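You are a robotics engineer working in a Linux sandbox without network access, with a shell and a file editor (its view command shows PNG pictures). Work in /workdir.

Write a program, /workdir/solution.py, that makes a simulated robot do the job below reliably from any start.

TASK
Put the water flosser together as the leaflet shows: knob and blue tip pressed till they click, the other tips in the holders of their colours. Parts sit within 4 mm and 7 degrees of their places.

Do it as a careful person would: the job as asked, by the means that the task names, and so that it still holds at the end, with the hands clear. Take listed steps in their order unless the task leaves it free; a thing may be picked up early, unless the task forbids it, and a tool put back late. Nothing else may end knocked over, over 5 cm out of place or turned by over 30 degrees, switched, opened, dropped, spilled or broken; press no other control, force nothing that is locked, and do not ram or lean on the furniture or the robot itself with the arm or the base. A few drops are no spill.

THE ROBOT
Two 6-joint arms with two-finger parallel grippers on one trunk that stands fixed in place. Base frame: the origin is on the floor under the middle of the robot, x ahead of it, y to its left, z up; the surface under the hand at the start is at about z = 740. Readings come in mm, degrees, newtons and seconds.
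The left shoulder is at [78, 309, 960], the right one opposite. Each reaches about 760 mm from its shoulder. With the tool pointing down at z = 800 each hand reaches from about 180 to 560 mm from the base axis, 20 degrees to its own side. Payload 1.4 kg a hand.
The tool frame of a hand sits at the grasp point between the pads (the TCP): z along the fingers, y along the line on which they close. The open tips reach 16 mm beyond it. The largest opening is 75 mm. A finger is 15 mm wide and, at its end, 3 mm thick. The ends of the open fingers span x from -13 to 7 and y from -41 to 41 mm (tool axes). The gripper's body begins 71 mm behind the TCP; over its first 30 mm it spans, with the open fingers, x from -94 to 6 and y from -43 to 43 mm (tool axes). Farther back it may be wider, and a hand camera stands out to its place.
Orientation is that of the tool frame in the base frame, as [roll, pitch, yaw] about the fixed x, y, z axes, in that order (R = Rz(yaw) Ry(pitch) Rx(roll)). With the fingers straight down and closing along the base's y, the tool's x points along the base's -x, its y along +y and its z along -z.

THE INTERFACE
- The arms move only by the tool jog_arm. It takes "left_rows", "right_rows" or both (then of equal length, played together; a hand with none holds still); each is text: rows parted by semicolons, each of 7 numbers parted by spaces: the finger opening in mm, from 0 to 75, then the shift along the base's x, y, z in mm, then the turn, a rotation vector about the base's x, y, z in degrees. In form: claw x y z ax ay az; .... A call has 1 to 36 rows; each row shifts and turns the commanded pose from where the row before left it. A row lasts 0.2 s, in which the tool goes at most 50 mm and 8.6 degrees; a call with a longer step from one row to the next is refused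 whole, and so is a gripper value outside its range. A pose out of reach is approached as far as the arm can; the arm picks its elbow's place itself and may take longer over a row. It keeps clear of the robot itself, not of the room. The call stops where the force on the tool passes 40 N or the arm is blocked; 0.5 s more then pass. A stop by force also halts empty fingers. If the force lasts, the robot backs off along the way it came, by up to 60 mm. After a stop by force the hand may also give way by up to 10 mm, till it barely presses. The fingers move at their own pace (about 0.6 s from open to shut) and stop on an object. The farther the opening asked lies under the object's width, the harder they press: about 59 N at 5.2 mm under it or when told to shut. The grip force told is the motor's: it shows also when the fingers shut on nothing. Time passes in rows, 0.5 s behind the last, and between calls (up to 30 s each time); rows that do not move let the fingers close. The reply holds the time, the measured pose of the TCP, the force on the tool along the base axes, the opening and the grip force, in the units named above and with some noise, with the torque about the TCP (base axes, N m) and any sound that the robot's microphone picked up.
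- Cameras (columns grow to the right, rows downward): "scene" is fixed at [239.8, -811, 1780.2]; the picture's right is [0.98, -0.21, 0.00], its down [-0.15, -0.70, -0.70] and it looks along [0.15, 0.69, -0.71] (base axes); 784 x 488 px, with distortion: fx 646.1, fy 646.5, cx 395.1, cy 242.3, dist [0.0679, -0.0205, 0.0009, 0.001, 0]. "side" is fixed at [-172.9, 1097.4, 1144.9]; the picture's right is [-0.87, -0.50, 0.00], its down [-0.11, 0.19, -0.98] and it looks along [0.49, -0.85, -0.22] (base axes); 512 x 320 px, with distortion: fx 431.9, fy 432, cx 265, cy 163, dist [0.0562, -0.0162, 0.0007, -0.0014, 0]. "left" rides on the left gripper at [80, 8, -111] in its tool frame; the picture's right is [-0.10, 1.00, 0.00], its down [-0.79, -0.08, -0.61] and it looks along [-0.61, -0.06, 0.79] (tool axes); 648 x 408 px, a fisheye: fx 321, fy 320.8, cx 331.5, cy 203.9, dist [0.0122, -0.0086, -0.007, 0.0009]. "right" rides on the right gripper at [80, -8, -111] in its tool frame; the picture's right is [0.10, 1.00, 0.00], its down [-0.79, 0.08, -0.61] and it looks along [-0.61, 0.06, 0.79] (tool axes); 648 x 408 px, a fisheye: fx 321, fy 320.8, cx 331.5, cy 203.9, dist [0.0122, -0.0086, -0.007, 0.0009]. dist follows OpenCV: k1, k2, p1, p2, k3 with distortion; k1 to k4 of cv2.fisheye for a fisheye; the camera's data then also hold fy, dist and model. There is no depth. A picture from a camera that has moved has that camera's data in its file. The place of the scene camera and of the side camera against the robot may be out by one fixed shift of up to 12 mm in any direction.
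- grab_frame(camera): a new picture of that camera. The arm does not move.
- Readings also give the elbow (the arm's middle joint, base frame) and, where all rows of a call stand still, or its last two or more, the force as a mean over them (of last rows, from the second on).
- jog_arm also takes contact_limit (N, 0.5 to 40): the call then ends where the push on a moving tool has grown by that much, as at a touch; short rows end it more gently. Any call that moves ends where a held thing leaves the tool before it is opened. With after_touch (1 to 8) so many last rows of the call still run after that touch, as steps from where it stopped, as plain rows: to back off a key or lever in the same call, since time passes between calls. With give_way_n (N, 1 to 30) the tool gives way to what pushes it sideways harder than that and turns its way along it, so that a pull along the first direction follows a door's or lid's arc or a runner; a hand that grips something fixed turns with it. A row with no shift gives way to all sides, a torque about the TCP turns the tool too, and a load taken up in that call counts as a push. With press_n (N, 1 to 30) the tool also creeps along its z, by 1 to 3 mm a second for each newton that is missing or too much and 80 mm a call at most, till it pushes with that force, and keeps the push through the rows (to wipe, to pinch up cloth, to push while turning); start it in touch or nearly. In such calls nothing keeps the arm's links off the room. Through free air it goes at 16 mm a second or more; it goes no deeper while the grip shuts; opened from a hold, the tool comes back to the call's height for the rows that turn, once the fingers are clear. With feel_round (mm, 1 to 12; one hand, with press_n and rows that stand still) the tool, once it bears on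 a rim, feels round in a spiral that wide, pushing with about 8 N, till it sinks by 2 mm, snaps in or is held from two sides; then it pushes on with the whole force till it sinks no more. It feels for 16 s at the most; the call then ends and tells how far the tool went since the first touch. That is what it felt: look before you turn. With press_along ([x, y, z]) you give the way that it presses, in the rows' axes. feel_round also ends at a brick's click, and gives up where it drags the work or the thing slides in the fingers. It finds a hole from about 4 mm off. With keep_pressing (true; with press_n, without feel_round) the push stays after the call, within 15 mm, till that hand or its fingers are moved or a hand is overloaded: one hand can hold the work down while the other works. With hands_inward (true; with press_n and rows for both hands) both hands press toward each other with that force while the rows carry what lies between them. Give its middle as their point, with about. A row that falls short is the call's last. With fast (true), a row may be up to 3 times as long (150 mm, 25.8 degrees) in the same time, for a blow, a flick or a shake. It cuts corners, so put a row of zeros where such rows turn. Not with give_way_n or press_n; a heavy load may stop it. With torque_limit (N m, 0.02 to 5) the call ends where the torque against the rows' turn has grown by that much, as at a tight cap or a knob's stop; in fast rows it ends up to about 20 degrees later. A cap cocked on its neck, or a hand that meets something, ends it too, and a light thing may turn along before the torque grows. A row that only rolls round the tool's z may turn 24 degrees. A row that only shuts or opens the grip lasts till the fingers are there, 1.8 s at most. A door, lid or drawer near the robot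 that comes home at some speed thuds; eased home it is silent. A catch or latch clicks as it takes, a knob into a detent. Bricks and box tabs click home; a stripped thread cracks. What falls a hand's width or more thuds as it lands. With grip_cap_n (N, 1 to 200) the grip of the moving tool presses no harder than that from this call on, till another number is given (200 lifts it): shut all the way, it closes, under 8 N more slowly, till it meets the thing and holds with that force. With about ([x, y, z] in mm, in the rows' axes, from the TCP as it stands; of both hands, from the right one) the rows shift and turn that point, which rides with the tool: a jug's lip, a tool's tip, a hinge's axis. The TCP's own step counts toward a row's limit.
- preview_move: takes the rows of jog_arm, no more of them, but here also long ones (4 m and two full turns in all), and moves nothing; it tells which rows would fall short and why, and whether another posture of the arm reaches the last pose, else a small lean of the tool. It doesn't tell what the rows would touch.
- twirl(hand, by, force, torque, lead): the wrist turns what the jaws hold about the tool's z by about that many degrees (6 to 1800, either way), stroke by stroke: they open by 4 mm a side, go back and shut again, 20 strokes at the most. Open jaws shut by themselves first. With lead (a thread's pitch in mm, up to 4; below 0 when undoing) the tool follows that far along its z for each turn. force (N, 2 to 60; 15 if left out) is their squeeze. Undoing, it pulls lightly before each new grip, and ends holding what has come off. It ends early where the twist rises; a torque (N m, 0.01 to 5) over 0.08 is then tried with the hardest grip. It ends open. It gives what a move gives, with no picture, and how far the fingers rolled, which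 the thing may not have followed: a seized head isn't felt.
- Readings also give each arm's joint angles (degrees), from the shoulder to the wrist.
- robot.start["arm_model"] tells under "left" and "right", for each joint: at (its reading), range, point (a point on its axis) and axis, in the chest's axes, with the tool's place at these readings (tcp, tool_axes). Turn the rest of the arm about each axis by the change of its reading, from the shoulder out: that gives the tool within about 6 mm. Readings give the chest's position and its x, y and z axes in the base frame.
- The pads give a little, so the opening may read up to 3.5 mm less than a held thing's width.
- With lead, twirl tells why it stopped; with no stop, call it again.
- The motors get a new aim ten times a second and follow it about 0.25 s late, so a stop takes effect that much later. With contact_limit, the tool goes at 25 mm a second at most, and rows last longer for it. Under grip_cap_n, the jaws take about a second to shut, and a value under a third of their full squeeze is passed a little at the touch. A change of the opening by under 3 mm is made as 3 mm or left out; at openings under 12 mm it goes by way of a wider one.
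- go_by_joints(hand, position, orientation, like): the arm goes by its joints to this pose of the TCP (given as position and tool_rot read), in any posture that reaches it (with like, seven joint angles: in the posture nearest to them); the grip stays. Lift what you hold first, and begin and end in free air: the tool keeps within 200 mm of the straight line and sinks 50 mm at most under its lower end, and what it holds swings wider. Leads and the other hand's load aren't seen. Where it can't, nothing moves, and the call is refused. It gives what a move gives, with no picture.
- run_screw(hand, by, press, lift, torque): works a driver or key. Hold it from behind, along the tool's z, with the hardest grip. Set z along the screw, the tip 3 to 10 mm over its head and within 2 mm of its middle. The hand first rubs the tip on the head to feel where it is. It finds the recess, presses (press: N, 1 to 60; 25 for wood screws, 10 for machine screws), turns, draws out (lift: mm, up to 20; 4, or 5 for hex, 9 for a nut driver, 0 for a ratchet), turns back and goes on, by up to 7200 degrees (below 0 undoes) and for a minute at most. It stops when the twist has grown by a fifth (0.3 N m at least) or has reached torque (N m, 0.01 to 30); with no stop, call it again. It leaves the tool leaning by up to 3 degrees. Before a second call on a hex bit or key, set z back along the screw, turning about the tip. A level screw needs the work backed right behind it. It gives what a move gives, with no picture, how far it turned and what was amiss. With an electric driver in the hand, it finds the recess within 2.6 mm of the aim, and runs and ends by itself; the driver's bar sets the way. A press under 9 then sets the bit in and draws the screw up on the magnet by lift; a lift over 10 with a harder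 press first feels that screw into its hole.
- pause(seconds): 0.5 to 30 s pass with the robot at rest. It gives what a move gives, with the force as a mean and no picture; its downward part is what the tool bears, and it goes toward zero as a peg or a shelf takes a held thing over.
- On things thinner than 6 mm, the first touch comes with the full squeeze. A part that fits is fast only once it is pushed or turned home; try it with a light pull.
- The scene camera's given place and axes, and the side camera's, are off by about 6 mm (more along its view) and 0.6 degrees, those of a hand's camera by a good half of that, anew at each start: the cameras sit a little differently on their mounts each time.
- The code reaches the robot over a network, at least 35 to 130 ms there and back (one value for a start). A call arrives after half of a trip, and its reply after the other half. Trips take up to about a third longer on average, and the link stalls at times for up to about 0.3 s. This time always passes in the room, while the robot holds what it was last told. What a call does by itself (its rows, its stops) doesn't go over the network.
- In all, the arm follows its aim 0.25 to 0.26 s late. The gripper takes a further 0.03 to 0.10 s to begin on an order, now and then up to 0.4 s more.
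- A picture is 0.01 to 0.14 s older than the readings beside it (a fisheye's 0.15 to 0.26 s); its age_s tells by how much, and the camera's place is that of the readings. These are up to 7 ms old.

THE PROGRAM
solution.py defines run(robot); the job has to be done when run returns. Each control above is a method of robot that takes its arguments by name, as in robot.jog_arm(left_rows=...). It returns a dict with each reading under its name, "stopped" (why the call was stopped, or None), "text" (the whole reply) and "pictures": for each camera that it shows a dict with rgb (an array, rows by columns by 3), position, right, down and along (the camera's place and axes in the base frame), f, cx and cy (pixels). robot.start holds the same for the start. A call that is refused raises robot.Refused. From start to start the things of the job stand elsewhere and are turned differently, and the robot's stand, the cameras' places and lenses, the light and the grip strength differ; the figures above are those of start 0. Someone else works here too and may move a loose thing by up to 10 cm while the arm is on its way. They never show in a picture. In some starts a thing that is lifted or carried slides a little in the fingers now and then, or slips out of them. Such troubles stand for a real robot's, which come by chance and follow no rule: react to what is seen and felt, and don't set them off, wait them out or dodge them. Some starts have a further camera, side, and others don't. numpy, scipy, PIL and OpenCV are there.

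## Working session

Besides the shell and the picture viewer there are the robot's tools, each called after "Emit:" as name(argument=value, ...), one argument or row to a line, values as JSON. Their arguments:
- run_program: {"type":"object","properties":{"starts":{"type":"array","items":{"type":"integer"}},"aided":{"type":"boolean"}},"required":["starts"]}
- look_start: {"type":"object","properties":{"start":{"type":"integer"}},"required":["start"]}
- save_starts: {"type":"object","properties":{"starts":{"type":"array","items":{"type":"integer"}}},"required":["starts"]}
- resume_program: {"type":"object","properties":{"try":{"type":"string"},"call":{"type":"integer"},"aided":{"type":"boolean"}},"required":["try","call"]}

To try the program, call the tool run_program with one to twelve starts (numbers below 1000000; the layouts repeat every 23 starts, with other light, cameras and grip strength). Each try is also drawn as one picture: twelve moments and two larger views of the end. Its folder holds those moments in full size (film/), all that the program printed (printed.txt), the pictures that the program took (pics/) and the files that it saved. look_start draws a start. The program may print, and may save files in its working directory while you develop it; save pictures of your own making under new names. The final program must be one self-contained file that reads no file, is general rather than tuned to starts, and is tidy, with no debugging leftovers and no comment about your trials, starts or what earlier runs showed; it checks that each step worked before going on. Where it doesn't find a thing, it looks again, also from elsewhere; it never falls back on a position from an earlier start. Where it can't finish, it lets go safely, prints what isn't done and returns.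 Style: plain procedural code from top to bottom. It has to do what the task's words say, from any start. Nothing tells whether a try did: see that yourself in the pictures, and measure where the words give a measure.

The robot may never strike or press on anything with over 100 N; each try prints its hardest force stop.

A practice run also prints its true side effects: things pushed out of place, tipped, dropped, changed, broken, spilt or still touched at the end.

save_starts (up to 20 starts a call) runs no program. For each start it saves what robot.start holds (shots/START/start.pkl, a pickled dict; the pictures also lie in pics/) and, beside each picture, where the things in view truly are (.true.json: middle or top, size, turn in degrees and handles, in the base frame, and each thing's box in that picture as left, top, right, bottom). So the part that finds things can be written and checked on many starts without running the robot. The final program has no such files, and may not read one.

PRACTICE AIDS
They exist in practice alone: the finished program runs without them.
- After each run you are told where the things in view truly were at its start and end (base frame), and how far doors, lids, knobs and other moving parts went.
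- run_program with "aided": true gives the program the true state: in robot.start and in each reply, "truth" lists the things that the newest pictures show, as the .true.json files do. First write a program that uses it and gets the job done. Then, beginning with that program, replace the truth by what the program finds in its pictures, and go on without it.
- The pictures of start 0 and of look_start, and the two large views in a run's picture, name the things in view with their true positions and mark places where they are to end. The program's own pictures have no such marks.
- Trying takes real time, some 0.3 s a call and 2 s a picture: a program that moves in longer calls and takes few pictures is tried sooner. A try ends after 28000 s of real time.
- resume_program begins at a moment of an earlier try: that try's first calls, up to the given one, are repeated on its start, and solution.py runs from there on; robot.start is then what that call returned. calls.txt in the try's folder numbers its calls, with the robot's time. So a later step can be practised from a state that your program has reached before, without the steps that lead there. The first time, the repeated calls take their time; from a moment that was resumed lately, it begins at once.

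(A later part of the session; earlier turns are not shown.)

View /tmp/m0.png

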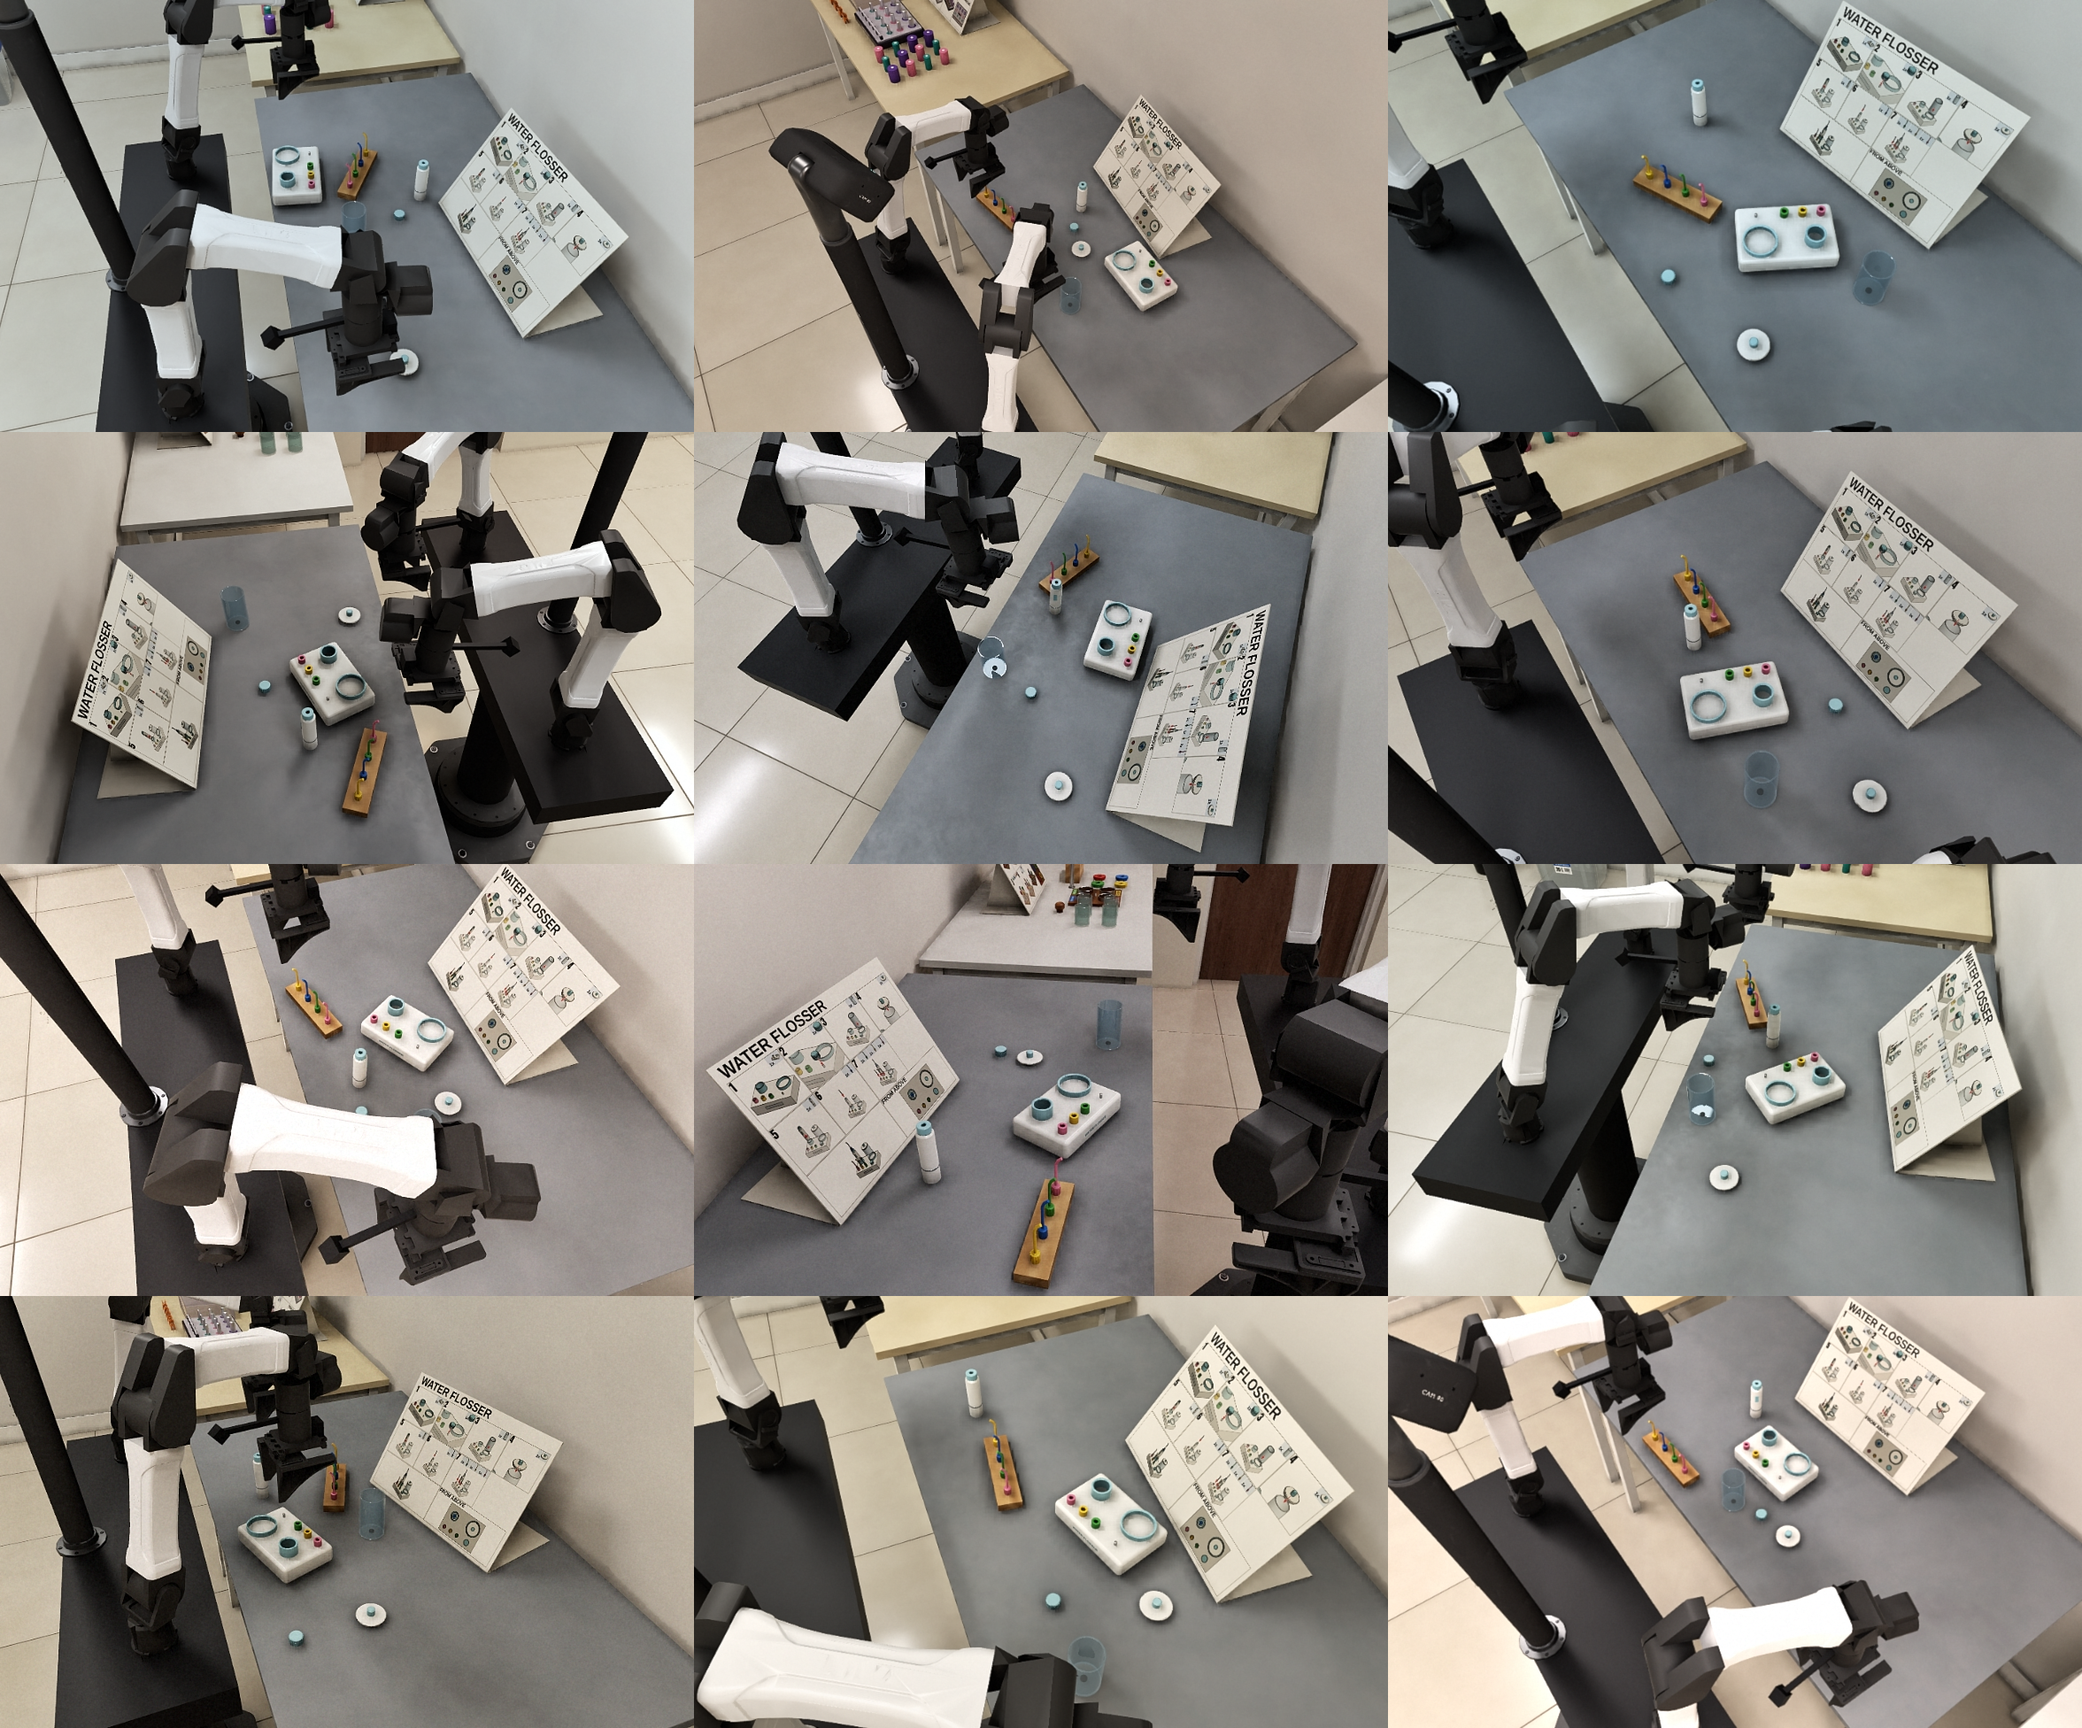

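View /tmp/m1.png

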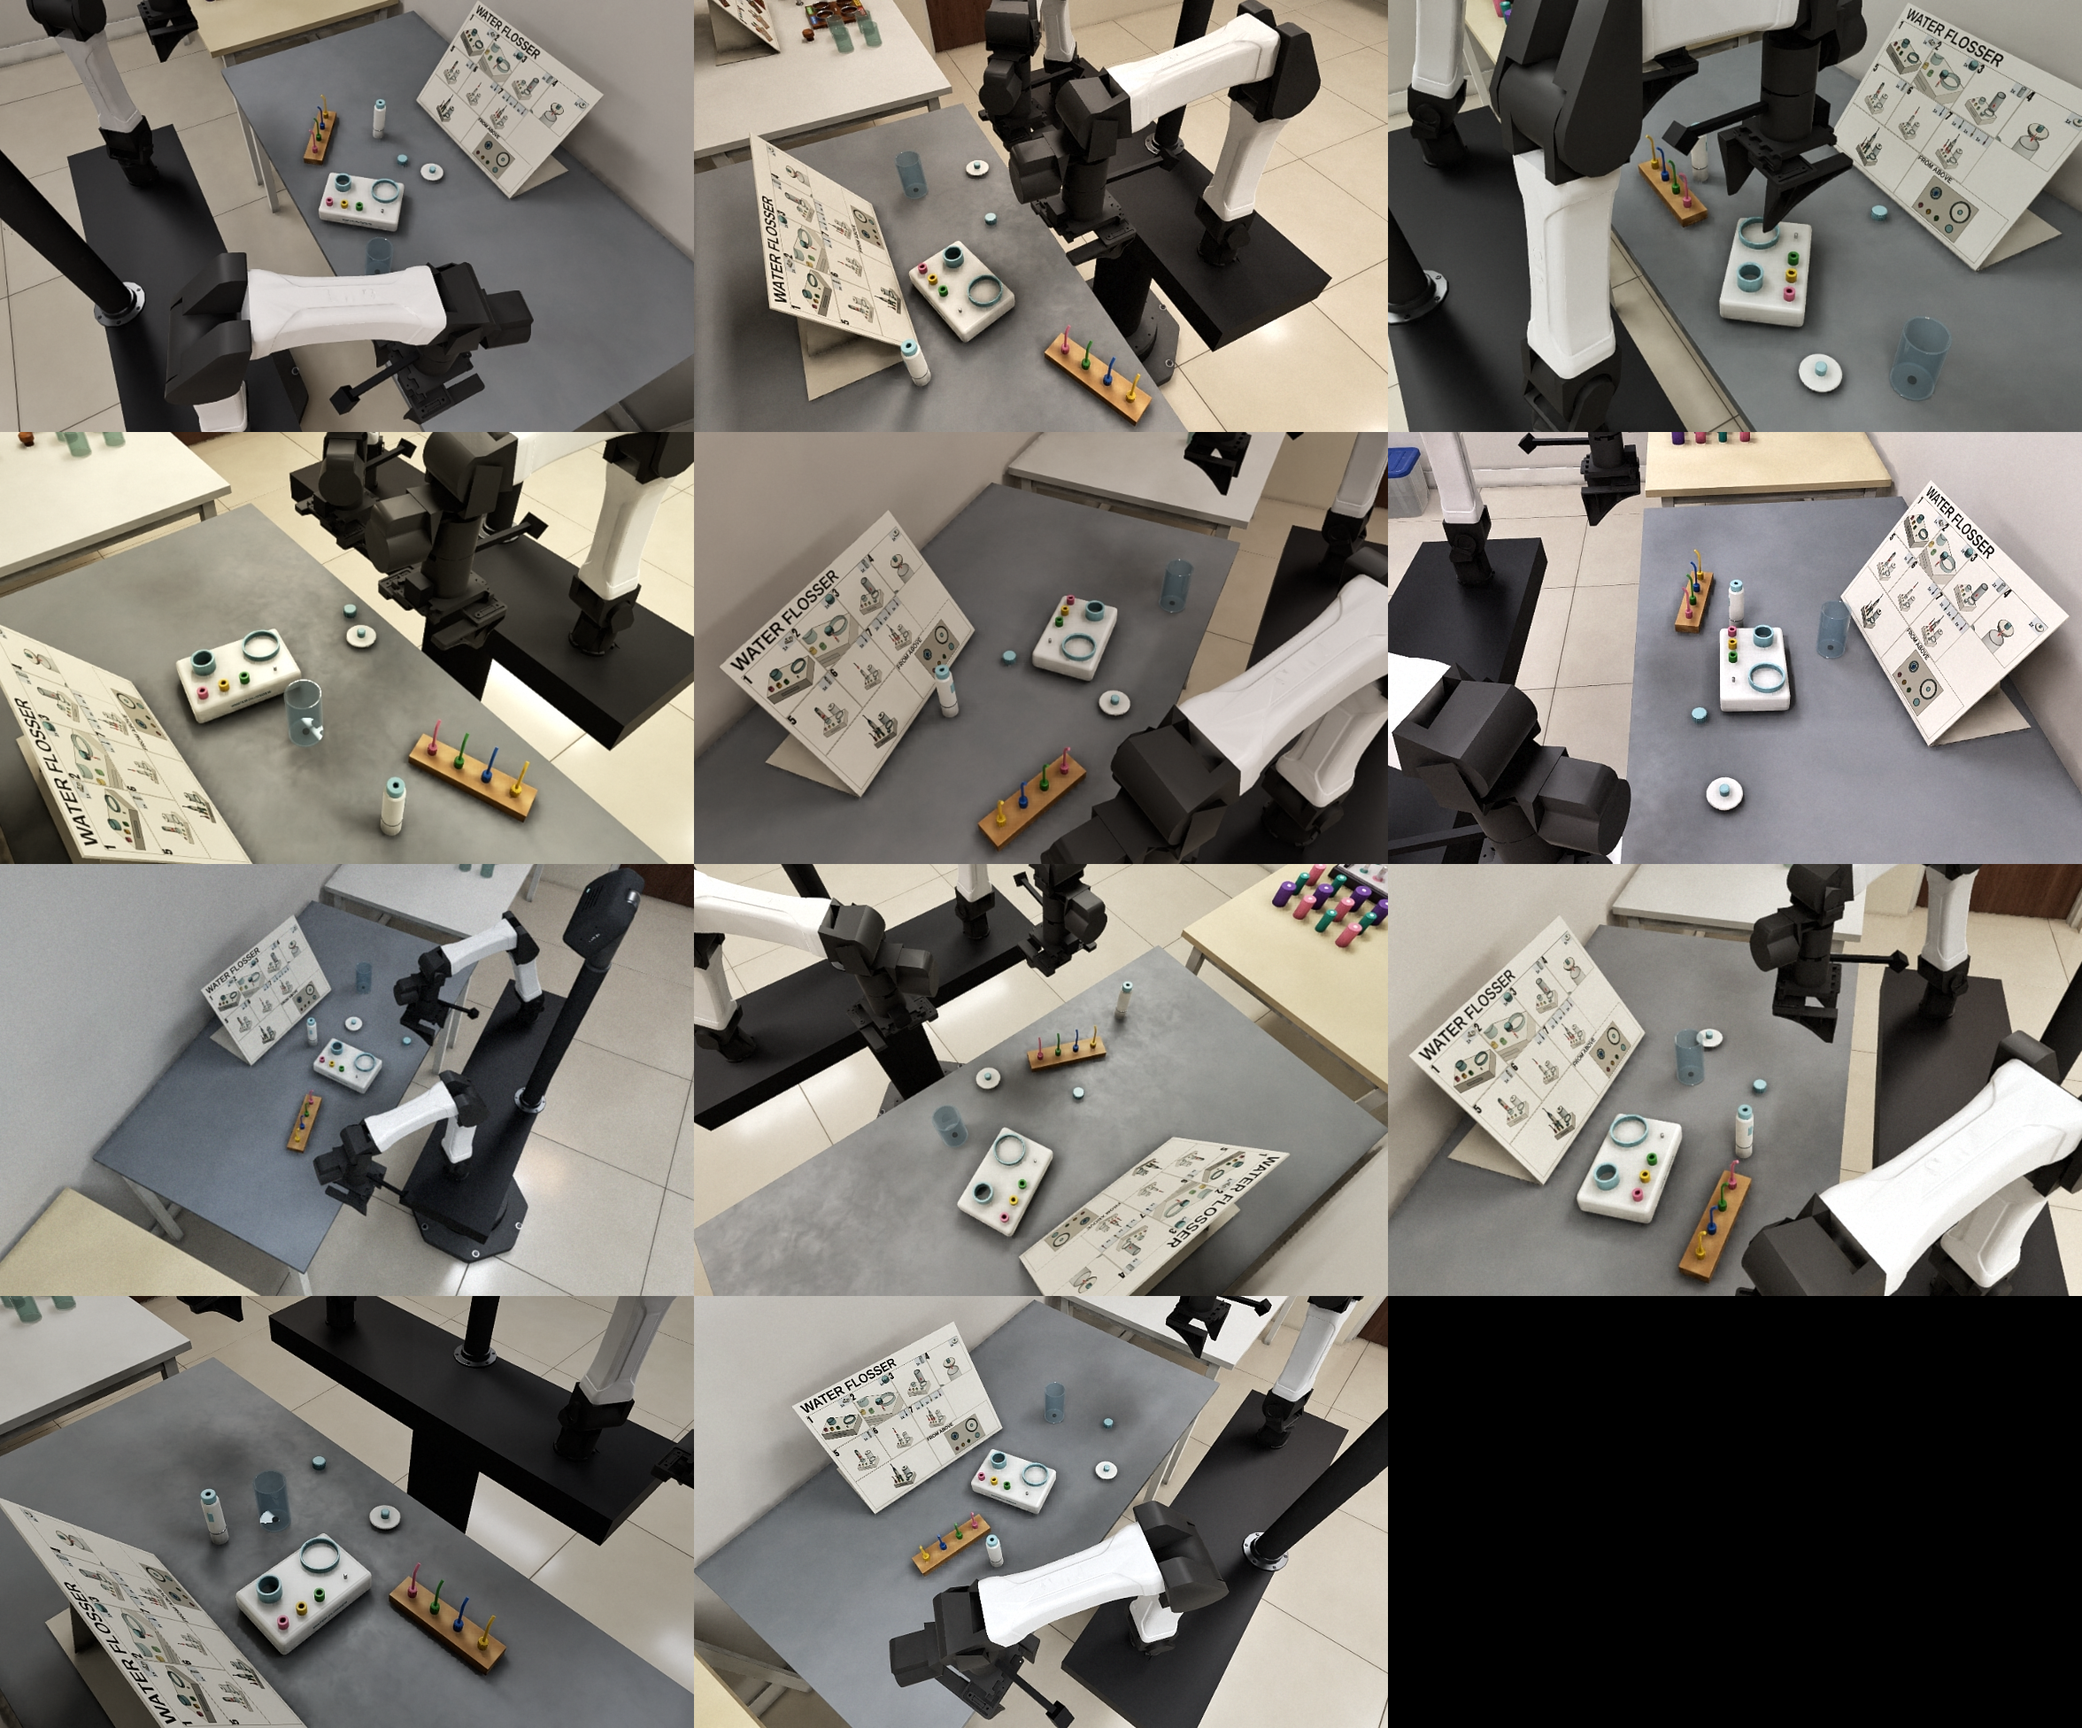

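```bash
cd /workdir; grep -ho '{"name": "leaflet[^}]*}' shots/*/pics/*.true.json | sort | uniq; python3 -c "
from PIL import Image
im=Image.open('shots/2/pics/000_scene.png').crop((420,0,760,300)).resize((1360,1200),Image.LANCZOS); im.save('/tmp/a.png')
import json,glob
ks=set()
for f in glob.glob('shots/*/pics/*.true.json'):
    d=json.load(open(f)); ks|=set(d)
    for t in d['things']: ks|=set(t)
print(ks)
"
```

```text
{"name": "leaflet", "centre": [701.0, -32.0, 873.0], "size": [420.0, 193.0, 265.0], "yaw": -91.0, "tilt": 0, "foot_top_z": [740.0, 1005.0], "box": [118, 258, 399, 449]}
{"name": "leaflet", "centre": [701.0, -32.0, 873.0], "size": [420.0, 193.0, 265.0], "yaw": -91.0, "tilt": 0, "foot_top_z": [740.0, 1005.0], "box": [60, 149, 254, 456]}
{"name": "leaflet", "centre": [701.0, -32.0, 873.0], "size": [420.0, 193.0, 265.0], "yaw": -91.0, "tilt": 0, "foot_top_z": [740.0, 1005.0], "box": [63, 248, 310, 441]}
{"name": "leaflet", "centre": [701.0, -32.0, 873.0], "size": [420.0, 193.0, 265.0], "yaw": -91.0, "tilt": 0, "foot_top_z": [740.0, 1005.0], "box": [73, 68, 229, 217]}
{'centre', 'tilt', 'name', 'time_s', 'size', 'yaw', 'box', 'foot_top_z', 'things'}
```

View /tmp/a.png

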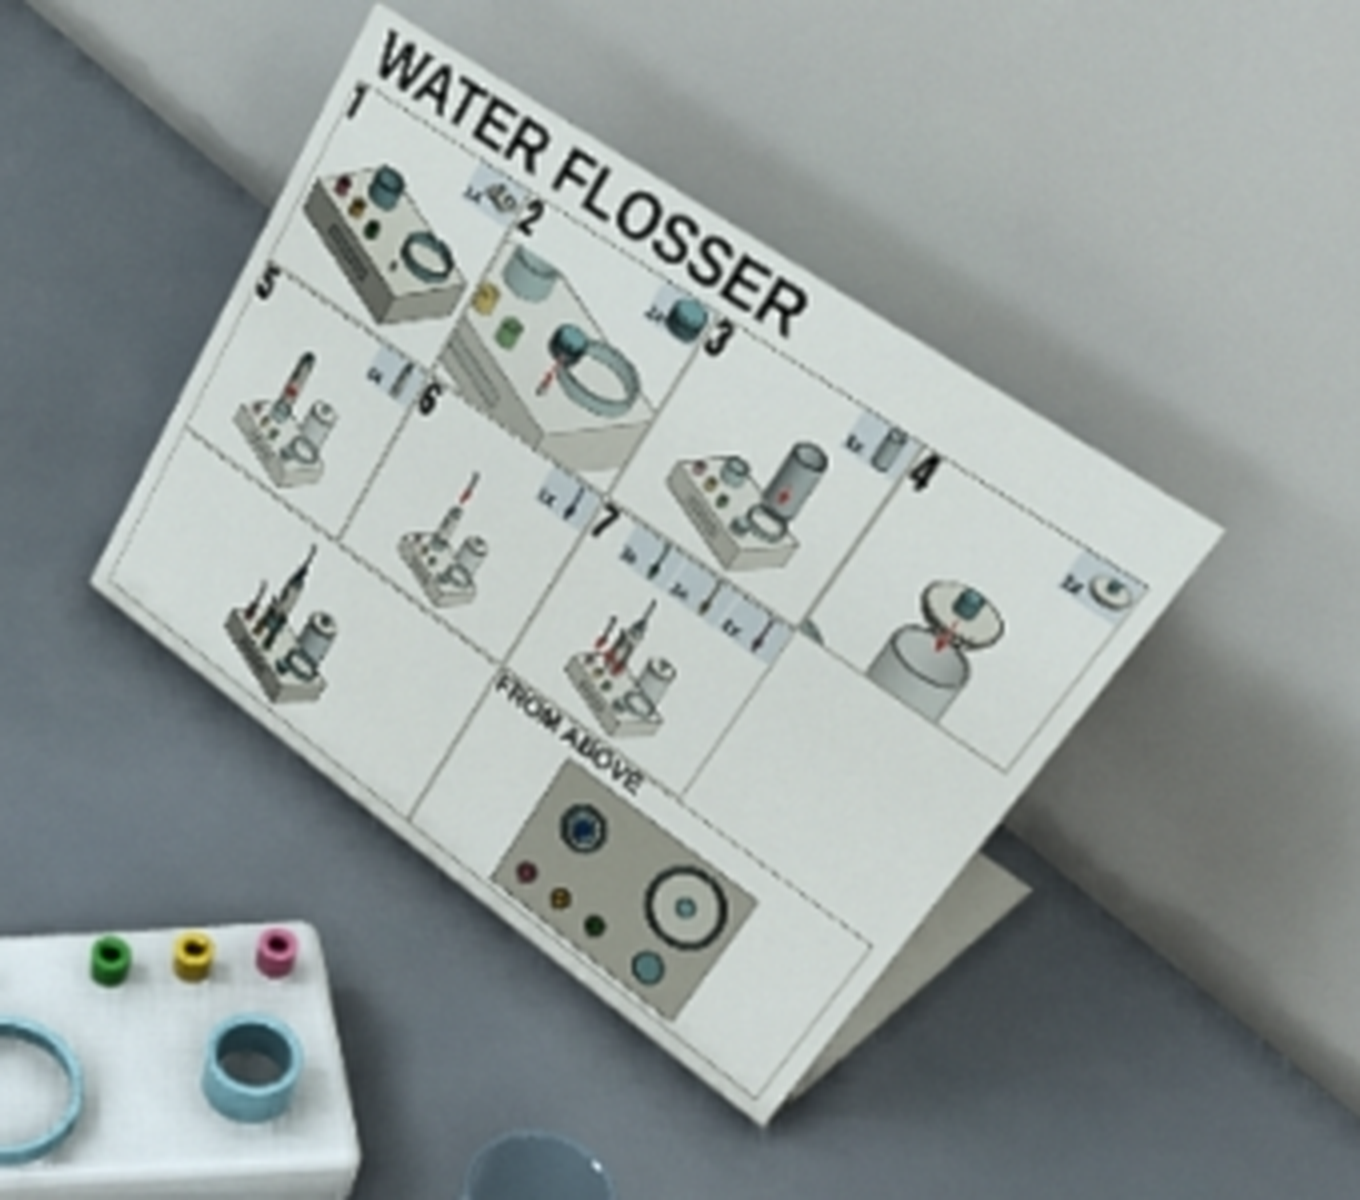

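```bash
mkdir -p /workdir/dev; cd /workdir/dev; cat > geo.py <<'E'
import pickle,numpy as np
for s in range(0,23,3):
  st=pickle.load(open(f'../shots/{s}/start.pkl','rb'))
  for h in ('left','right'):
    m=st['arm_model'][h]; P=np.array(m['point']);A=np.array(m['axis']);q=np.array(m['at']);T=np.array(m['tool_axes']);tcp=np.array(m['tcp'])
    az=np.arctan2(-A[1][0],A[1][1]); e=np.array([np.cos(az),np.sin(az),0]); n=A[1]
    pl=lambda p:np.array([(p-P[0])@e,p[2],(p-P[0])@n])
    a,b,c=pl(P[1]),pl(P[3]),pl(P[4])
    M=np.c_[A[5],-A[6],np.cross(A[5],A[6])]; t=np.linalg.solve(M,P[6]-P[5]); W=P[5]+t[0]*A[5]; w=pl(W)
    ang=lambda v:np.degrees(np.arctan2(v[1],v[0]))
    print(s,h,P[0],'az',round(np.degrees(az),2),q[0],'sh',a.round(1),'L',np.linalg.norm((b-a)[:2]).round(1),np.linalg.norm((c-b)[:2]).round(1),np.linalg.norm((w-c)[:2]).round(1),'lat',w[2].round(1),'angs',(ang(b-a)+q[1]).round(2),(ang(c-b)+q[1]+q[3]).round(2),(ang(w-c)+q[1]+q[3]+q[4]).round(2),'tcp',(T@(tcp-W)).round(1),(T.T@(tcp-W)).round(1),st['chest position'], t[2].round(2))
E
python3 geo.py
```

```text
0 left [ 60.  300.  -40.9] az 26.81 -26.81 sh [20.  0. -0.] L 264.0 252.2 73.9 lat 0.0 angs 90.0 103.75 89.94 tcp [ 44.   -0.  166.4] [ 43.3  -0.  166.6] [0.1, -0.0, 960.3] 0.01
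0 right [  60.  -300.   -40.9] az -9.9 -9.91 sh [20.  0.  0.] L 264.0 252.2 74.0 lat 0.0 angs 90.0 103.75 90.0 tcp [ 4.400e+01 -1.000e-01  1.663e+02] [ 5.020e+01 -1.000e-01  1.645e+02] [0.1, -0.0, 960.3] 0.06
3 left [ 60.  300.  -40.9] az -10.49 10.49 sh [20.   0.  -0.1] L 264.0 252.3 74.0 lat 0.0 angs 90.01 103.77 89.99 tcp [ 4.400e+01 -1.000e-01  1.663e+02] [ 5.170e+01 -1.000e-01  1.641e+02] [-0.0, 0.1, 960.1] 0.07
3 right [  60.  -300.   -40.9] az 42.62 42.62 sh [20.   0.   0.1] L 264.0 252.2 74.0 lat -0.0 angs 90.0 103.75 89.98 tcp [ 44.    0.  166.3] [4.610e+01 1.000e-01 1.657e+02] [-0.0, 0.1, 960.1] -0.03
6 left [ 60.  300.  -40.9] az -23.29 23.29 sh [20.  0.  0.] L 264.0 252.3 74.0 lat -0.0 angs 90.01 103.75 89.94 tcp [ 44.    0.  166.3] [ 43.9   0.  166.3] [0.0, 0.0, 960.1] -0.01
6 right [  60.  -300.   -40.9] az -20.52 -20.52 sh [20.  0. -0.] L 264.0 252.3 74.0 lat 0.0 angs 90.0 103.76 89.94 tcp [ 44.   -0.  166.3] [ 5.110e+01 -1.000e-01  1.642e+02] [0.0, 0.0, 960.1] 0.01
9 left [ 60.  300.  -40.9] az -17.69 17.69 sh [20.  0. -0.] L 264.0 252.2 74.0 lat -0.0 angs 90.0 103.77 90.02 tcp [ 44.    0.  166.3] [ 43.7   0.  166.4] [0.1, -0.1, 959.9] 0.0
9 right [  60.  -300.   -40.9] az 29.58 29.58 sh [20.  0.  0.] L 264.0 252.2 74.0 lat 0.0 angs 90.0 103.77 90.01 tcp [ 44.   -0.  166.4] [ 45.2  -0.  166. ] [0.1, -0.1, 959.9] 0.04
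12 left [ 60.  300.  -40.9] az 50.7 -50.7 sh [20.  0. -0.] L 264.0 252.2 73.9 lat -0.1 angs 90.01 103.77 90.04 tcp [4.400e+01 1.000e-01 1.663e+02] [4.410e+01 1.000e-01 1.663e+02] [-0.0, -0.1, 960.1] -0.08
12 right [  60.  -300.   -40.9] az -16.49 -16.49 sh [20.  0. -0.] L 264.0 252.2 74.0 lat 0.0 angs 90.01 103.74 90.04 tcp [ 4.400e+01 -1.000e-01  1.663e+02] [ 5.19e+01 -1.00e-01  1.64e+02] [-0.0, -0.1, 960.1] 0.06
15 left [ 60.  300.  -40.9] az -12.63 12.63 sh [20.  0. -0.] L 264.0 252.2 74.0 lat 0.0 angs 90.0 103.76 89.96 tcp [ 4.400e+01 -1.000e-01  1.663e+02] [ 4.310e+01 -1.000e-01  1.665e+02] [-0.0, 0.0, 960.0] 0.05
15 right [  60.  -300.   -40.9] az 47.09 47.09 sh [20.  0.  0.] L 264.0 252.2 74.0 lat 0.0 angs 89.99 103.76 90.02 tcp [ 44.1  -0.  166.3] [ 4.260e+01 -1.000e-01  1.667e+02] [-0.0, 0.0, 960.0] 0.02
18 left [ 60.  300.  -40.9] az 47.8 -47.8 sh [20.   0.  -0.1] L 264.0 252.2 74.0 lat -0.0 angs 90.0 103.75 90.0 tcp [4.400e+01 1.000e-01 1.663e+02] [4.800e+01 1.000e-01 1.652e+02] [-0.0, -0.1, 960.0] -0.04
18 right [  60.  -300.   -40.9] az 47.82 47.82 sh [20.  0.  0.] L 264.0 252.2 74.0 lat -0.0 angs 90.0 103.78 89.98 tcp [ 44.    0.  166.3] [4.760e+01 1.000e-01 1.653e+02] [-0.0, -0.1, 960.0] -0.01
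21 left [ 60.  300.  -40.9] az 56.41 -56.4 sh [20.   0.  -0.1] L 264.0 252.3 73.9 lat 0.0 angs 90.0 103.75 89.96 tcp [ 43.9   0.  166.3] [4.570e+01 1.000e-01 1.658e+02] [-0.0, 0.3, 960.1] 0.08
21 right [  60.  -300.   -40.9] az -10.96 -10.96 sh [20.  0. -0.] L 264.0 252.2 74.0 lat -0.0 angs 90.0 103.76 90.03 tcp [ 44.1   0.  166.3] [ 52.5  -0.  163.9] [-0.0, 0.3, 960.1] -0.01
```

```bash
cd /workdir/dev; cat > kin0.py <<'E'
import time, pickle
import numpy as np
from scipy.spatial.transform import Rotation as Rot
np.set_printoptions(precision=1, suppress=True, linewidth=200)
FOOT={'left':np.array([60.,300.,960.]),'right':np.array([60.,-300.,960.])}
SIGN={'left':1,'right':-1}
L1,L2,L3=264.,252.2,74.
TOOL=np.array([44.,0,166.3]); FLIP=np.diag([-1.,1,-1])
def rx(a): c,s=np.cos(np.radians(a)),np.sin(np.radians(a)); return np.array([[1,0,0],[0,c,-s],[0,s,c]])
def ry(a): c,s=np.cos(np.radians(a)),np.sin(np.radians(a)); return np.array([[c,0,s],[0,1,0],[-s,0,c]])
def rz(a): c,s=np.cos(np.radians(a)),np.sin(np.radians(a)); return np.array([[c,-s,0],[s,c,0],[0,0,1]])
def joints(r,h):
    q=r[h+'_joint angles']; s=SIGN[h]
    return np.array([-s*q[0],q[1],q[3],q[4],s*(q[5]-90),s*q[6]])
def fk(h,q):
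    a=np.radians([90-q[1],103.75-q[1]-q[2],90-q[1]-q[2]-q[3]]); L=np.array([L1,L2,L3])
    W=FOOT[h]+rz(q[0])@[20+L@np.cos(a),0,L@np.sin(a)]
    R=rz(q[0])@ry(q[1]+q[2]+q[3]-180)@rx(q[4])@rz(q[5])@FLIP
    return W+R@TOOL,R
def ik(h,p,R):
    W=p-R@TOOL-FOOT[h]; az=np.degrees(np.arctan2(W[1],W[0]))
    M=rz(-az)@R@FLIP
    a6=np.degrees(np.arcsin(-M[1,2])); b=np.degrees(np.arctan2(M[0,2],M[2,2])); a7=np.degrees(np.arctan2(M[1,0],M[1,1]))
    e=np.radians(-90-b); u=np.hypot(W[0],W[1])-20-L3*np.cos(e); v=W[2]-L3*np.sin(e); d=np.hypot(u,v)
    if d>=L1+L2: return None
    e1=np.degrees(np.arctan2(v,u)+np.arccos((L1**2+d*d-L2**2)/(2*L1*d))); bend=180-np.degrees(np.arccos((L1**2+L2**2-d*d)/(2*L1*L2)))
    q2=90-e1; q4=bend+13.75
    return np.array([az,q2,q4,b+180-q2-q4,a6,a7])
def pose(r,h): return np.array(r[h+'_position']),Rot.from_euler('xyz',r[h+'_tool_rot'],degrees=True).as_matrix()
def grip_rot(az,tilt): return rz(az)@ry(-tilt)@FLIP
def rotvec(R): return Rot.from_matrix(R).as_rotvec(degrees=True)
def rows_for(h,p0,R0,p1,R1,claw,step=30,turn=7,joint=True):
    q0,q1=ik(h,p0,R0),ik(h,p1,R1)
    n=max(1,int(np.ceil(max(np.linalg.norm(p1-p0)/step,np.linalg.norm(rotvec(R1@R0.T))/turn,np.abs(q1-q0).max()/turn if joint else 0))))
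    out=[];p,R=p0,R0
    for i in range(1,n+1):
        if joint: pn,Rn=fk(h,q0+(q1-q0)*i/n)
        else: pn=p0+(p1-p0)*i/n; Rn=Rot.from_rotvec(rotvec(R1@R0.T)*i/n,degrees=True).as_matrix()@R0
        out.append([claw,*(pn-p),*rotvec(Rn@R.T)]); p,R=pn,Rn
    return out
def txt(rows): return ';'.join(' '.join('%.3f'%v for v in r) for r in rows)
E
cat > e1.py <<'E'
LOG=[]
def run(robot):
    r=robot.start
    cmd={h:pose(r,h) for h in ('left','right')}
    def go(h,p,R,claw=75,**k):
        nonlocal r
        p=np.array(p,float)
        rows=rows_for(h,*cmd[h],p,R,claw,**k)
        t=time.time()
        for i in range(0,len(rows),36): r=robot.jog_arm(**{h+'_rows':txt(rows[i:i+36])})
        cmd[h]=(p,R); pm,Rm=pose(r,h)
        print(h,'cmd',p,'err',pm-p,rotvec(Rm@R.T),'q',joints(r,h),'fk',fk(h,joints(r,h))[0]-pm,'F',r[h+'_force'],r['time_s'],r['stopped'],list(r['pictures']),'%.2f'%(time.time()-t))
    def shot(c):
        t=time.time(); x=robot.grab_frame(camera=c); LOG.append(x); print('shot',list(x),x.get('time_s'),'%.2f'%(time.time()-t))
    print(r.keys())
    R=grip_rot(0,54)
    go('right',[560,-150,1000],R)
    print(r['text'])
    for t,y in ((0.75,-170),(0.75,-70),(0.5,-70),(0.2,-70),(0.2,-140)):
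        c=np.array([605+193*t,y,740+265*t])+150*np.array([-.81,0,.59])
        go('right',c-80*R[:,0]+111*R[:,2],R); shot('right')
    go('right',[560,-150,1000],R)
    go('right',[300,-350,970],grip_rot(0,0))
    go('left',[560,150,1000],R)
    for t,y in ((0.75,110),(0.75,20),(0.5,20),(0.5,110),(0.25,70)):
        c=np.array([605+193*t,y,740+265*t])+150*np.array([-.81,0,.59])
        go('left',c-80*R[:,0]+111*R[:,2],R); shot('left')
    print(LOG[-1]['text'])
    pickle.dump(LOG,open('log.pkl','wb'))
E
cat kin0.py e1.py > ../solution.py
```

```text
(no output)
```

Emit:
run_program(
  starts=[13],
  aided=true,
)

```text
start 13: the program crashed; ended at 3 s after 1 calls; force stops 0; side effects: none; picture: runs/004_start13/film.png
truly, at the start (base frame, mm): flosser base middle [497.0, 94.0, 774.0], turned 105.0 degrees; flosser tank middle [495.0, -241.0, 792.0], turned 95.0 degrees; flosser tank lid middle [333.0, -244.0, 752.0], turned -33.0 degrees; flosser wand middle [621.0, 225.0, 799.0], turned 98.0 degrees; pink flosser tip middle [376.0, 303.0, 792.0], turned -66.0 degrees; yellow flosser tip middle [320.0, 427.0, 792.0], turned -66.0 degrees; green flosser tip middle [357.0, 344.0, 792.0], turned -66.0 degrees; pressure knob middle [370.0, -66.0, 748.0], turned 40.0 degrees; blue flosser tip middle [339.0, 386.0, 792.0], turned -66.0 degrees; tip block middle [350.0, 366.0, 750.0], turned -66.0 degrees; leaflet middle [701.0, -32.0, 873.0], turned -91.0 degrees
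truly, at the end (base frame, mm): flosser base middle [497.0, 94.0, 774.0], turned 105.0 degrees; flosser tank middle [495.0, -241.0, 792.0], turned 95.0 degrees; flosser tank lid middle [333.0, -244.0, 752.0], turned -33.0 degrees; flosser wand middle [621.0, 225.0, 799.0], turned 98.0 degrees; pink flosser tip middle [376.0, 303.0, 792.0], turned -66.0 degrees; yellow flosser tip middle [320.0, 427.0, 792.0], turned -66.0 degrees; green flosser tip middle [357.0, 344.0, 792.0], turned -66.0 degrees; pressure knob middle [370.0, -66.0, 748.0], turned 40.0 degrees; blue flosser tip middle [339.0, 386.0, 792.0], turned -66.0 degrees; leaflet middle [701.0, -32.0, 873.0], turned -91.0 degrees; tip block middle [350.0, 366.0, 750.0], turned -66.0 degrees
dict_keys(['stopped', 'text', 'time_s', 'left_position', 'left_tool_rot', 'left_force', 'left_wrist_torque', 'left_grip_width', 'left_grip_force', 'left_joint angles', 'left_elbow', 'right_position', 'right_tool_rot', 'right_force', 'right_wrist_torque', 'right_grip_width', 'right_grip_force', 'right_joint angles', 'right_elbow', 'chest position', 'chest axes', 'truth', 'pictures', 'arm_model'])
right cmd [ 560. -150. 1000.] err [ -3.8   4.3 -12.7] [0.7 2.9 0.2] q [ 21.1  21.5  89.5  19.8 -15.7 -14.1] fk [-0.  -0.  -0.7] F [6.4, 3.3, 1.4] 2.8 None [] 1.38
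time_s: 2.8
left_position: [296.6, 264.1, 997.5]
left_tool_rot: [179.7, 0.3, 179.8]
left_force: [-0.4, 0.1, 0.2]
left_wrist_torque: [0.02, -0.02, 0.01]
left_grip_width: 74.9
left_grip_force: 0.1
left_joint angles: [7.5, 2.1, 0.0, 98.4, 79.2, 90.3, 7.3]
left_elbow: [89.9, 296.0, 1224.1]
right_position: [556.2, -145.7, 987.3]
right_tool_rot: [178.8, 51.1, 179.2]
right_force: [6.4, 3.3, 1.4]
right_wrist_torque: [0.1, 0.11, 0.02]
right_grip_width: 74.9
right_grip_force: 0.0
right_joint angles: [21.1, 21.5, 0.0, 89.5, 19.8, 105.7, 14.1]
right_elbow: [169.0, -257.9, 1205.9]
right joints allow a turn about the tool's z of: [100.0, -130.0]
chest position: [-0.1, -0.0, 960.1]
chest axes: [[1.0, 0.0, 0.0], [0.0, 1.0, 0.0], [0.0, 0.0, 1.0]]
Traceback (most recent call last):
  File "solution.py", line 62, in run
    go('right',c-80*R[:,0]+111*R[:,2],R); shot('right')
    ~~^^^^^^^^^^^^^^^^^^^^^^^^^^^^^^^^^^
  File "solution.py", line 49, in go
    rows=rows_for(h,*cmd[h],p,R,claw,**k)
  File "solution.py", line 34, in rows_for
    n=max(1,int(np.ceil(max(np.linalg.norm(p1-p0)/step,np.linalg.norm(rotvec(R1@R0.T))/turn,np.abs(q1-q0).max()/turn if joint else 0))))
                                                                                                   ~~^~~
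TypeError: unsupported operand type(s) for -: 'NoneType' and 'float'
```

```bash
cd /workdir/dev; python3 - <<'E'
s=open('e1.py').read()
s=s.replace("        p=np.array(p,float)\n","        p=np.array(p,float)\n        while ik(h,p+[8,0,0],R) is None: p[0]-=5\n")
open('e1.py','w').write(s)
E
cat kin0.py e1.py > ../solution.py
```

```text
(no output)
```

Emit:
run_program(
  starts=[13],
  aided=true,
)

```text
start 13: the program ran to its end; ended at 25 s after 24 calls; force stops 0; side effects: none; picture: runs/005_start13/film.png
truly, at the start (base frame, mm): flosser base middle [497.0, 94.0, 774.0], turned 105.0 degrees; flosser tank middle [495.0, -241.0, 792.0], turned 95.0 degrees; flosser tank lid middle [333.0, -244.0, 752.0], turned -33.0 degrees; flosser wand middle [621.0, 225.0, 799.0], turned 98.0 degrees; pink flosser tip middle [376.0, 303.0, 792.0], turned -66.0 degrees; yellow flosser tip middle [320.0, 427.0, 792.0], turned -66.0 degrees; green flosser tip middle [357.0, 344.0, 792.0], turned -66.0 degrees; pressure knob middle [370.0, -66.0, 748.0], turned 40.0 degrees; blue flosser tip middle [339.0, 386.0, 792.0], turned -66.0 degrees; tip block middle [350.0, 366.0, 750.0], turned -66.0 degrees; leaflet middle [701.0, -32.0, 873.0], turned -91.0 degrees
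truly, at the end (base frame, mm): flosser base middle [497.0, 94.0, 774.0], turned 105.0 degrees; flosser tank middle [495.0, -241.0, 792.0], turned 95.0 degrees; flosser tank lid middle [333.0, -244.0, 752.0], turned -33.0 degrees; flosser wand middle [621.0, 225.0, 799.0], turned 98.0 degrees; pink flosser tip middle [376.0, 303.0, 792.0], turned -66.0 degrees; yellow flosser tip middle [320.0, 427.0, 792.0], turned -66.0 degrees; green flosser tip middle [357.0, 344.0, 792.0], turned -66.0 degrees; pressure knob middle [370.0, -66.0, 748.0], turned 40.0 degrees; blue flosser tip middle [339.0, 386.0, 792.0], turned -66.0 degrees; leaflet middle [705.0, -33.0, 873.0], turned -91.0 degrees
48.   38.8  40.6 -19.3 -15. ] fk [0.  0.3 0.2] F [-7.2, -3.3, -3.4] 6.3 None [] 0.68
shot ['stopped', 'text', 'taken', 'truth', 'pictures'] None 0.88
right cmd [671.8 -70.  960.5] err [-12.1  -0.7  -5.5] [-0.9  2.1  0.1] q [ 25.   57.1  38.2  35.7 -19.9 -15.3] fk [-0.2 -0.2 -0.3] F [-10.1, -5.7, -2.6] 7.5 None [] 0.72
shot ['stopped', 'text', 'taken', 'truth', 'pictures'] None 0.75
right cmd [658.9 -70.  881. ] err [ -6.2  -2.2 -19.2] [-1.3  3.   0.1] q [ 25.1  56.9  59.3  15.7 -19.9 -15.4] fk [ 0.4 -0.4 -0.1] F [8.3, 5.2, 0.7] 8.9 None [] 0.81
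shot ['stopped', 'text', 'taken', 'truth', 'pictures'] None 0.73
right cmd [ 658.9 -140.   881. ] err [ -4.3  -1.1 -18.1] [-0.3  2.3 -1.2] q [ 18.3  49.9  72.8   7.2 -15.4 -12.1] fk [-0.1  0.6  0.4] F [8.0, 2.9, -0.2] 10.1 None [] 0.92
shot ['stopped', 'text', 'taken', 'truth', 'pictures'] None 0.69
right cmd [ 560. -150. 1000.] err [10.1  0.   2.2] [ 0.5 -1.3  0.6] q [ 20.4  21.   89.4  15.8 -15.9 -11.9] fk [-0.1  0.4  0.7] F [5.6, 1.3, 1.8] 11.9 None [] 0.98
right cmd [ 300. -350.  970.] err [ 8.9 -2.7 -2.6] [-1.4 -1.1 -0.9] q [ -9.6   4.4 102.7  71.6  -1.2   8.8] fk [-0.2  0.3  0. ] F [4.8, 0.4, 1.0] 14.7 None [] 1.79
left cmd [ 560.  150. 1000.] err [-11.4   6.   -6.7] [ 0.6  2.7 -1. ] q [-20.4  18.9  91.8  19.7  15.5  12. ] fk [ 0.2  0.2 -0.2] F [-5.4, 2.9, -1.3] 17.2 None [] 1.36
left cmd [ 655.1  110.  1026.7] err [ 2.7  3.5 12. ] [-0.7 -1.9 -0.6] q [-20.8  48.6  37.3  39.8  16.2  12.2] fk [-0.3 -0.4  0.4] F [-9.1, 4.6, -4.0] 19.4 None [] 1.50
shot ['stopped', 'text', 'taken', 'truth', 'pictures'] None 0.86
left cmd [ 605.1   20.  1026.7] err [ 1.3 -3.9  8.9] [-1.  -1.2 -1.8] q [-32.6  49.1  36.1  43.5  24.4  19.5] fk [0.2 0.  0.4] F [-1.0, 1.1, -0.6] 21.0 None [] 0.81
shot ['stopped', 'text', 'taken', 'truth', 'pictures'] None 0.72
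left cmd [641.8  20.  960.5] err [-8.4  3.  -0.1] [0.9 1.5 0.5] q [-30.9  57.5  36.1  38.6  24.9  19.7] fk [-0.1 -0.2 -0. ] F [-7.6, 4.9, -2.9] 22.2 None [] 0.65
shot ['stopped', 'text', 'taken', 'truth', 'pictures'] None 0.78
left cmd [686.8 110.  960.5] err [-5.1  1.8 -2.3] [0.2 0.7 1.2] q [-20.4  57.1  38.4  33.3  17.3  13.1] fk [-0.3 -0.3  0.3] F [0.3, -0.3, -1.0] 23.6 None [] 0.73
shot ['stopped', 'text', 'taken', 'truth', 'pictures'] None 0.95
left cmd [668.6  70.  894.2] err [-4.9 -1.8 -0.5] [ 0.7  1.9 -1.5] q [-24.8  57.5  51.6  21.4  18.6  14.3] fk [-0.4  0.1 -0.5] F [2.5, -2.0, 0.0] 24.8 None [] 0.67
shot ['stopped', 'text', 'taken', 'truth', 'pictures'] None 0.76
taken
```

```bash
cd /workdir/runs/005_start13; ls . pics film; head -c 1500 printed.txt | tail -c 400; cat calls.txt | head -8 | cut -c1-200; python3 -c "
from PIL import Image
import glob
fs=sorted(f for f in glob.glob('pics/*.png') if not f.startswith('pics/000'))
print(fs)
W=Image.new('RGB',(648*3,408*4))
for i,f in enumerate(fs): W.paste(Image.open(f).rotate(180),((i%3)*648,(i//3)*408))
W.save('/tmp/a.png')"
```

```text
.:
calls.txt
film
film.png
log.pkl
pics
printed.txt
solution.py

film:
00_0s.png
01_0s.png
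02_6s.png
03_6s.png
04_12s.png
05_12s.png
06_17s.png
07_17s.png
08_24s.png
09_24s.png
10_25s.png
11_25s.png

pics:
000_left.json
000_left.png
000_right.json
000_right.png
000_scene.json
000_scene.png
000_side.json
000_side.png
003_right.json
003_right.png
006_right.json
006_right.png
008_right.json
008_right.png
010_right.json
010_right.png
012_right.json
012_right.png
019_left.json
019_left.png
021_left.json
021_left.png
023_left.json
023_left.png
026_left.json
026_left.png
028_left.json
028_left.png
right_elbow: [169.0, -257.9, 1205.9]
right joints allow a turn about the tool's z of: [100.0, -130.0]
chest position: [-0.1, -0.0, 960.1]
chest axes: [[1.0, 0.0, 0.0], [0.0, 1.0, 0.0], [0.0, 0.0, 1.0]]
right cmd [ 675.1 -170.  1026.7] err [ 0.   2.6 11.6] [ 0.7 -2.  -0.8] q [ 14.8  48.2  38.4  38.3 -12.5  -9.5] fk [-0.5 -0.1  0.3] F [-9.6, -2.3, -3.3] 4.9 None [] 1.15
shot ['stopped', 'text', 'tak1 2.8 s jog_arm
2 4.9 s jog_arm
3 5.0 s grab_frame
4 6.3 s jog_arm
5 6.4 s grab_frame
6 7.5 s jog_arm
7 7.6 s grab_frame
8 8.9 s jog_arm
['pics/003_right.png', 'pics/006_right.png', 'pics/008_right.png', 'pics/010_right.png', 'pics/012_right.png', 'pics/019_left.png', 'pics/021_left.png', 'pics/023_left.png', 'pics/026_left.png', 'pics/028_left.png']
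```

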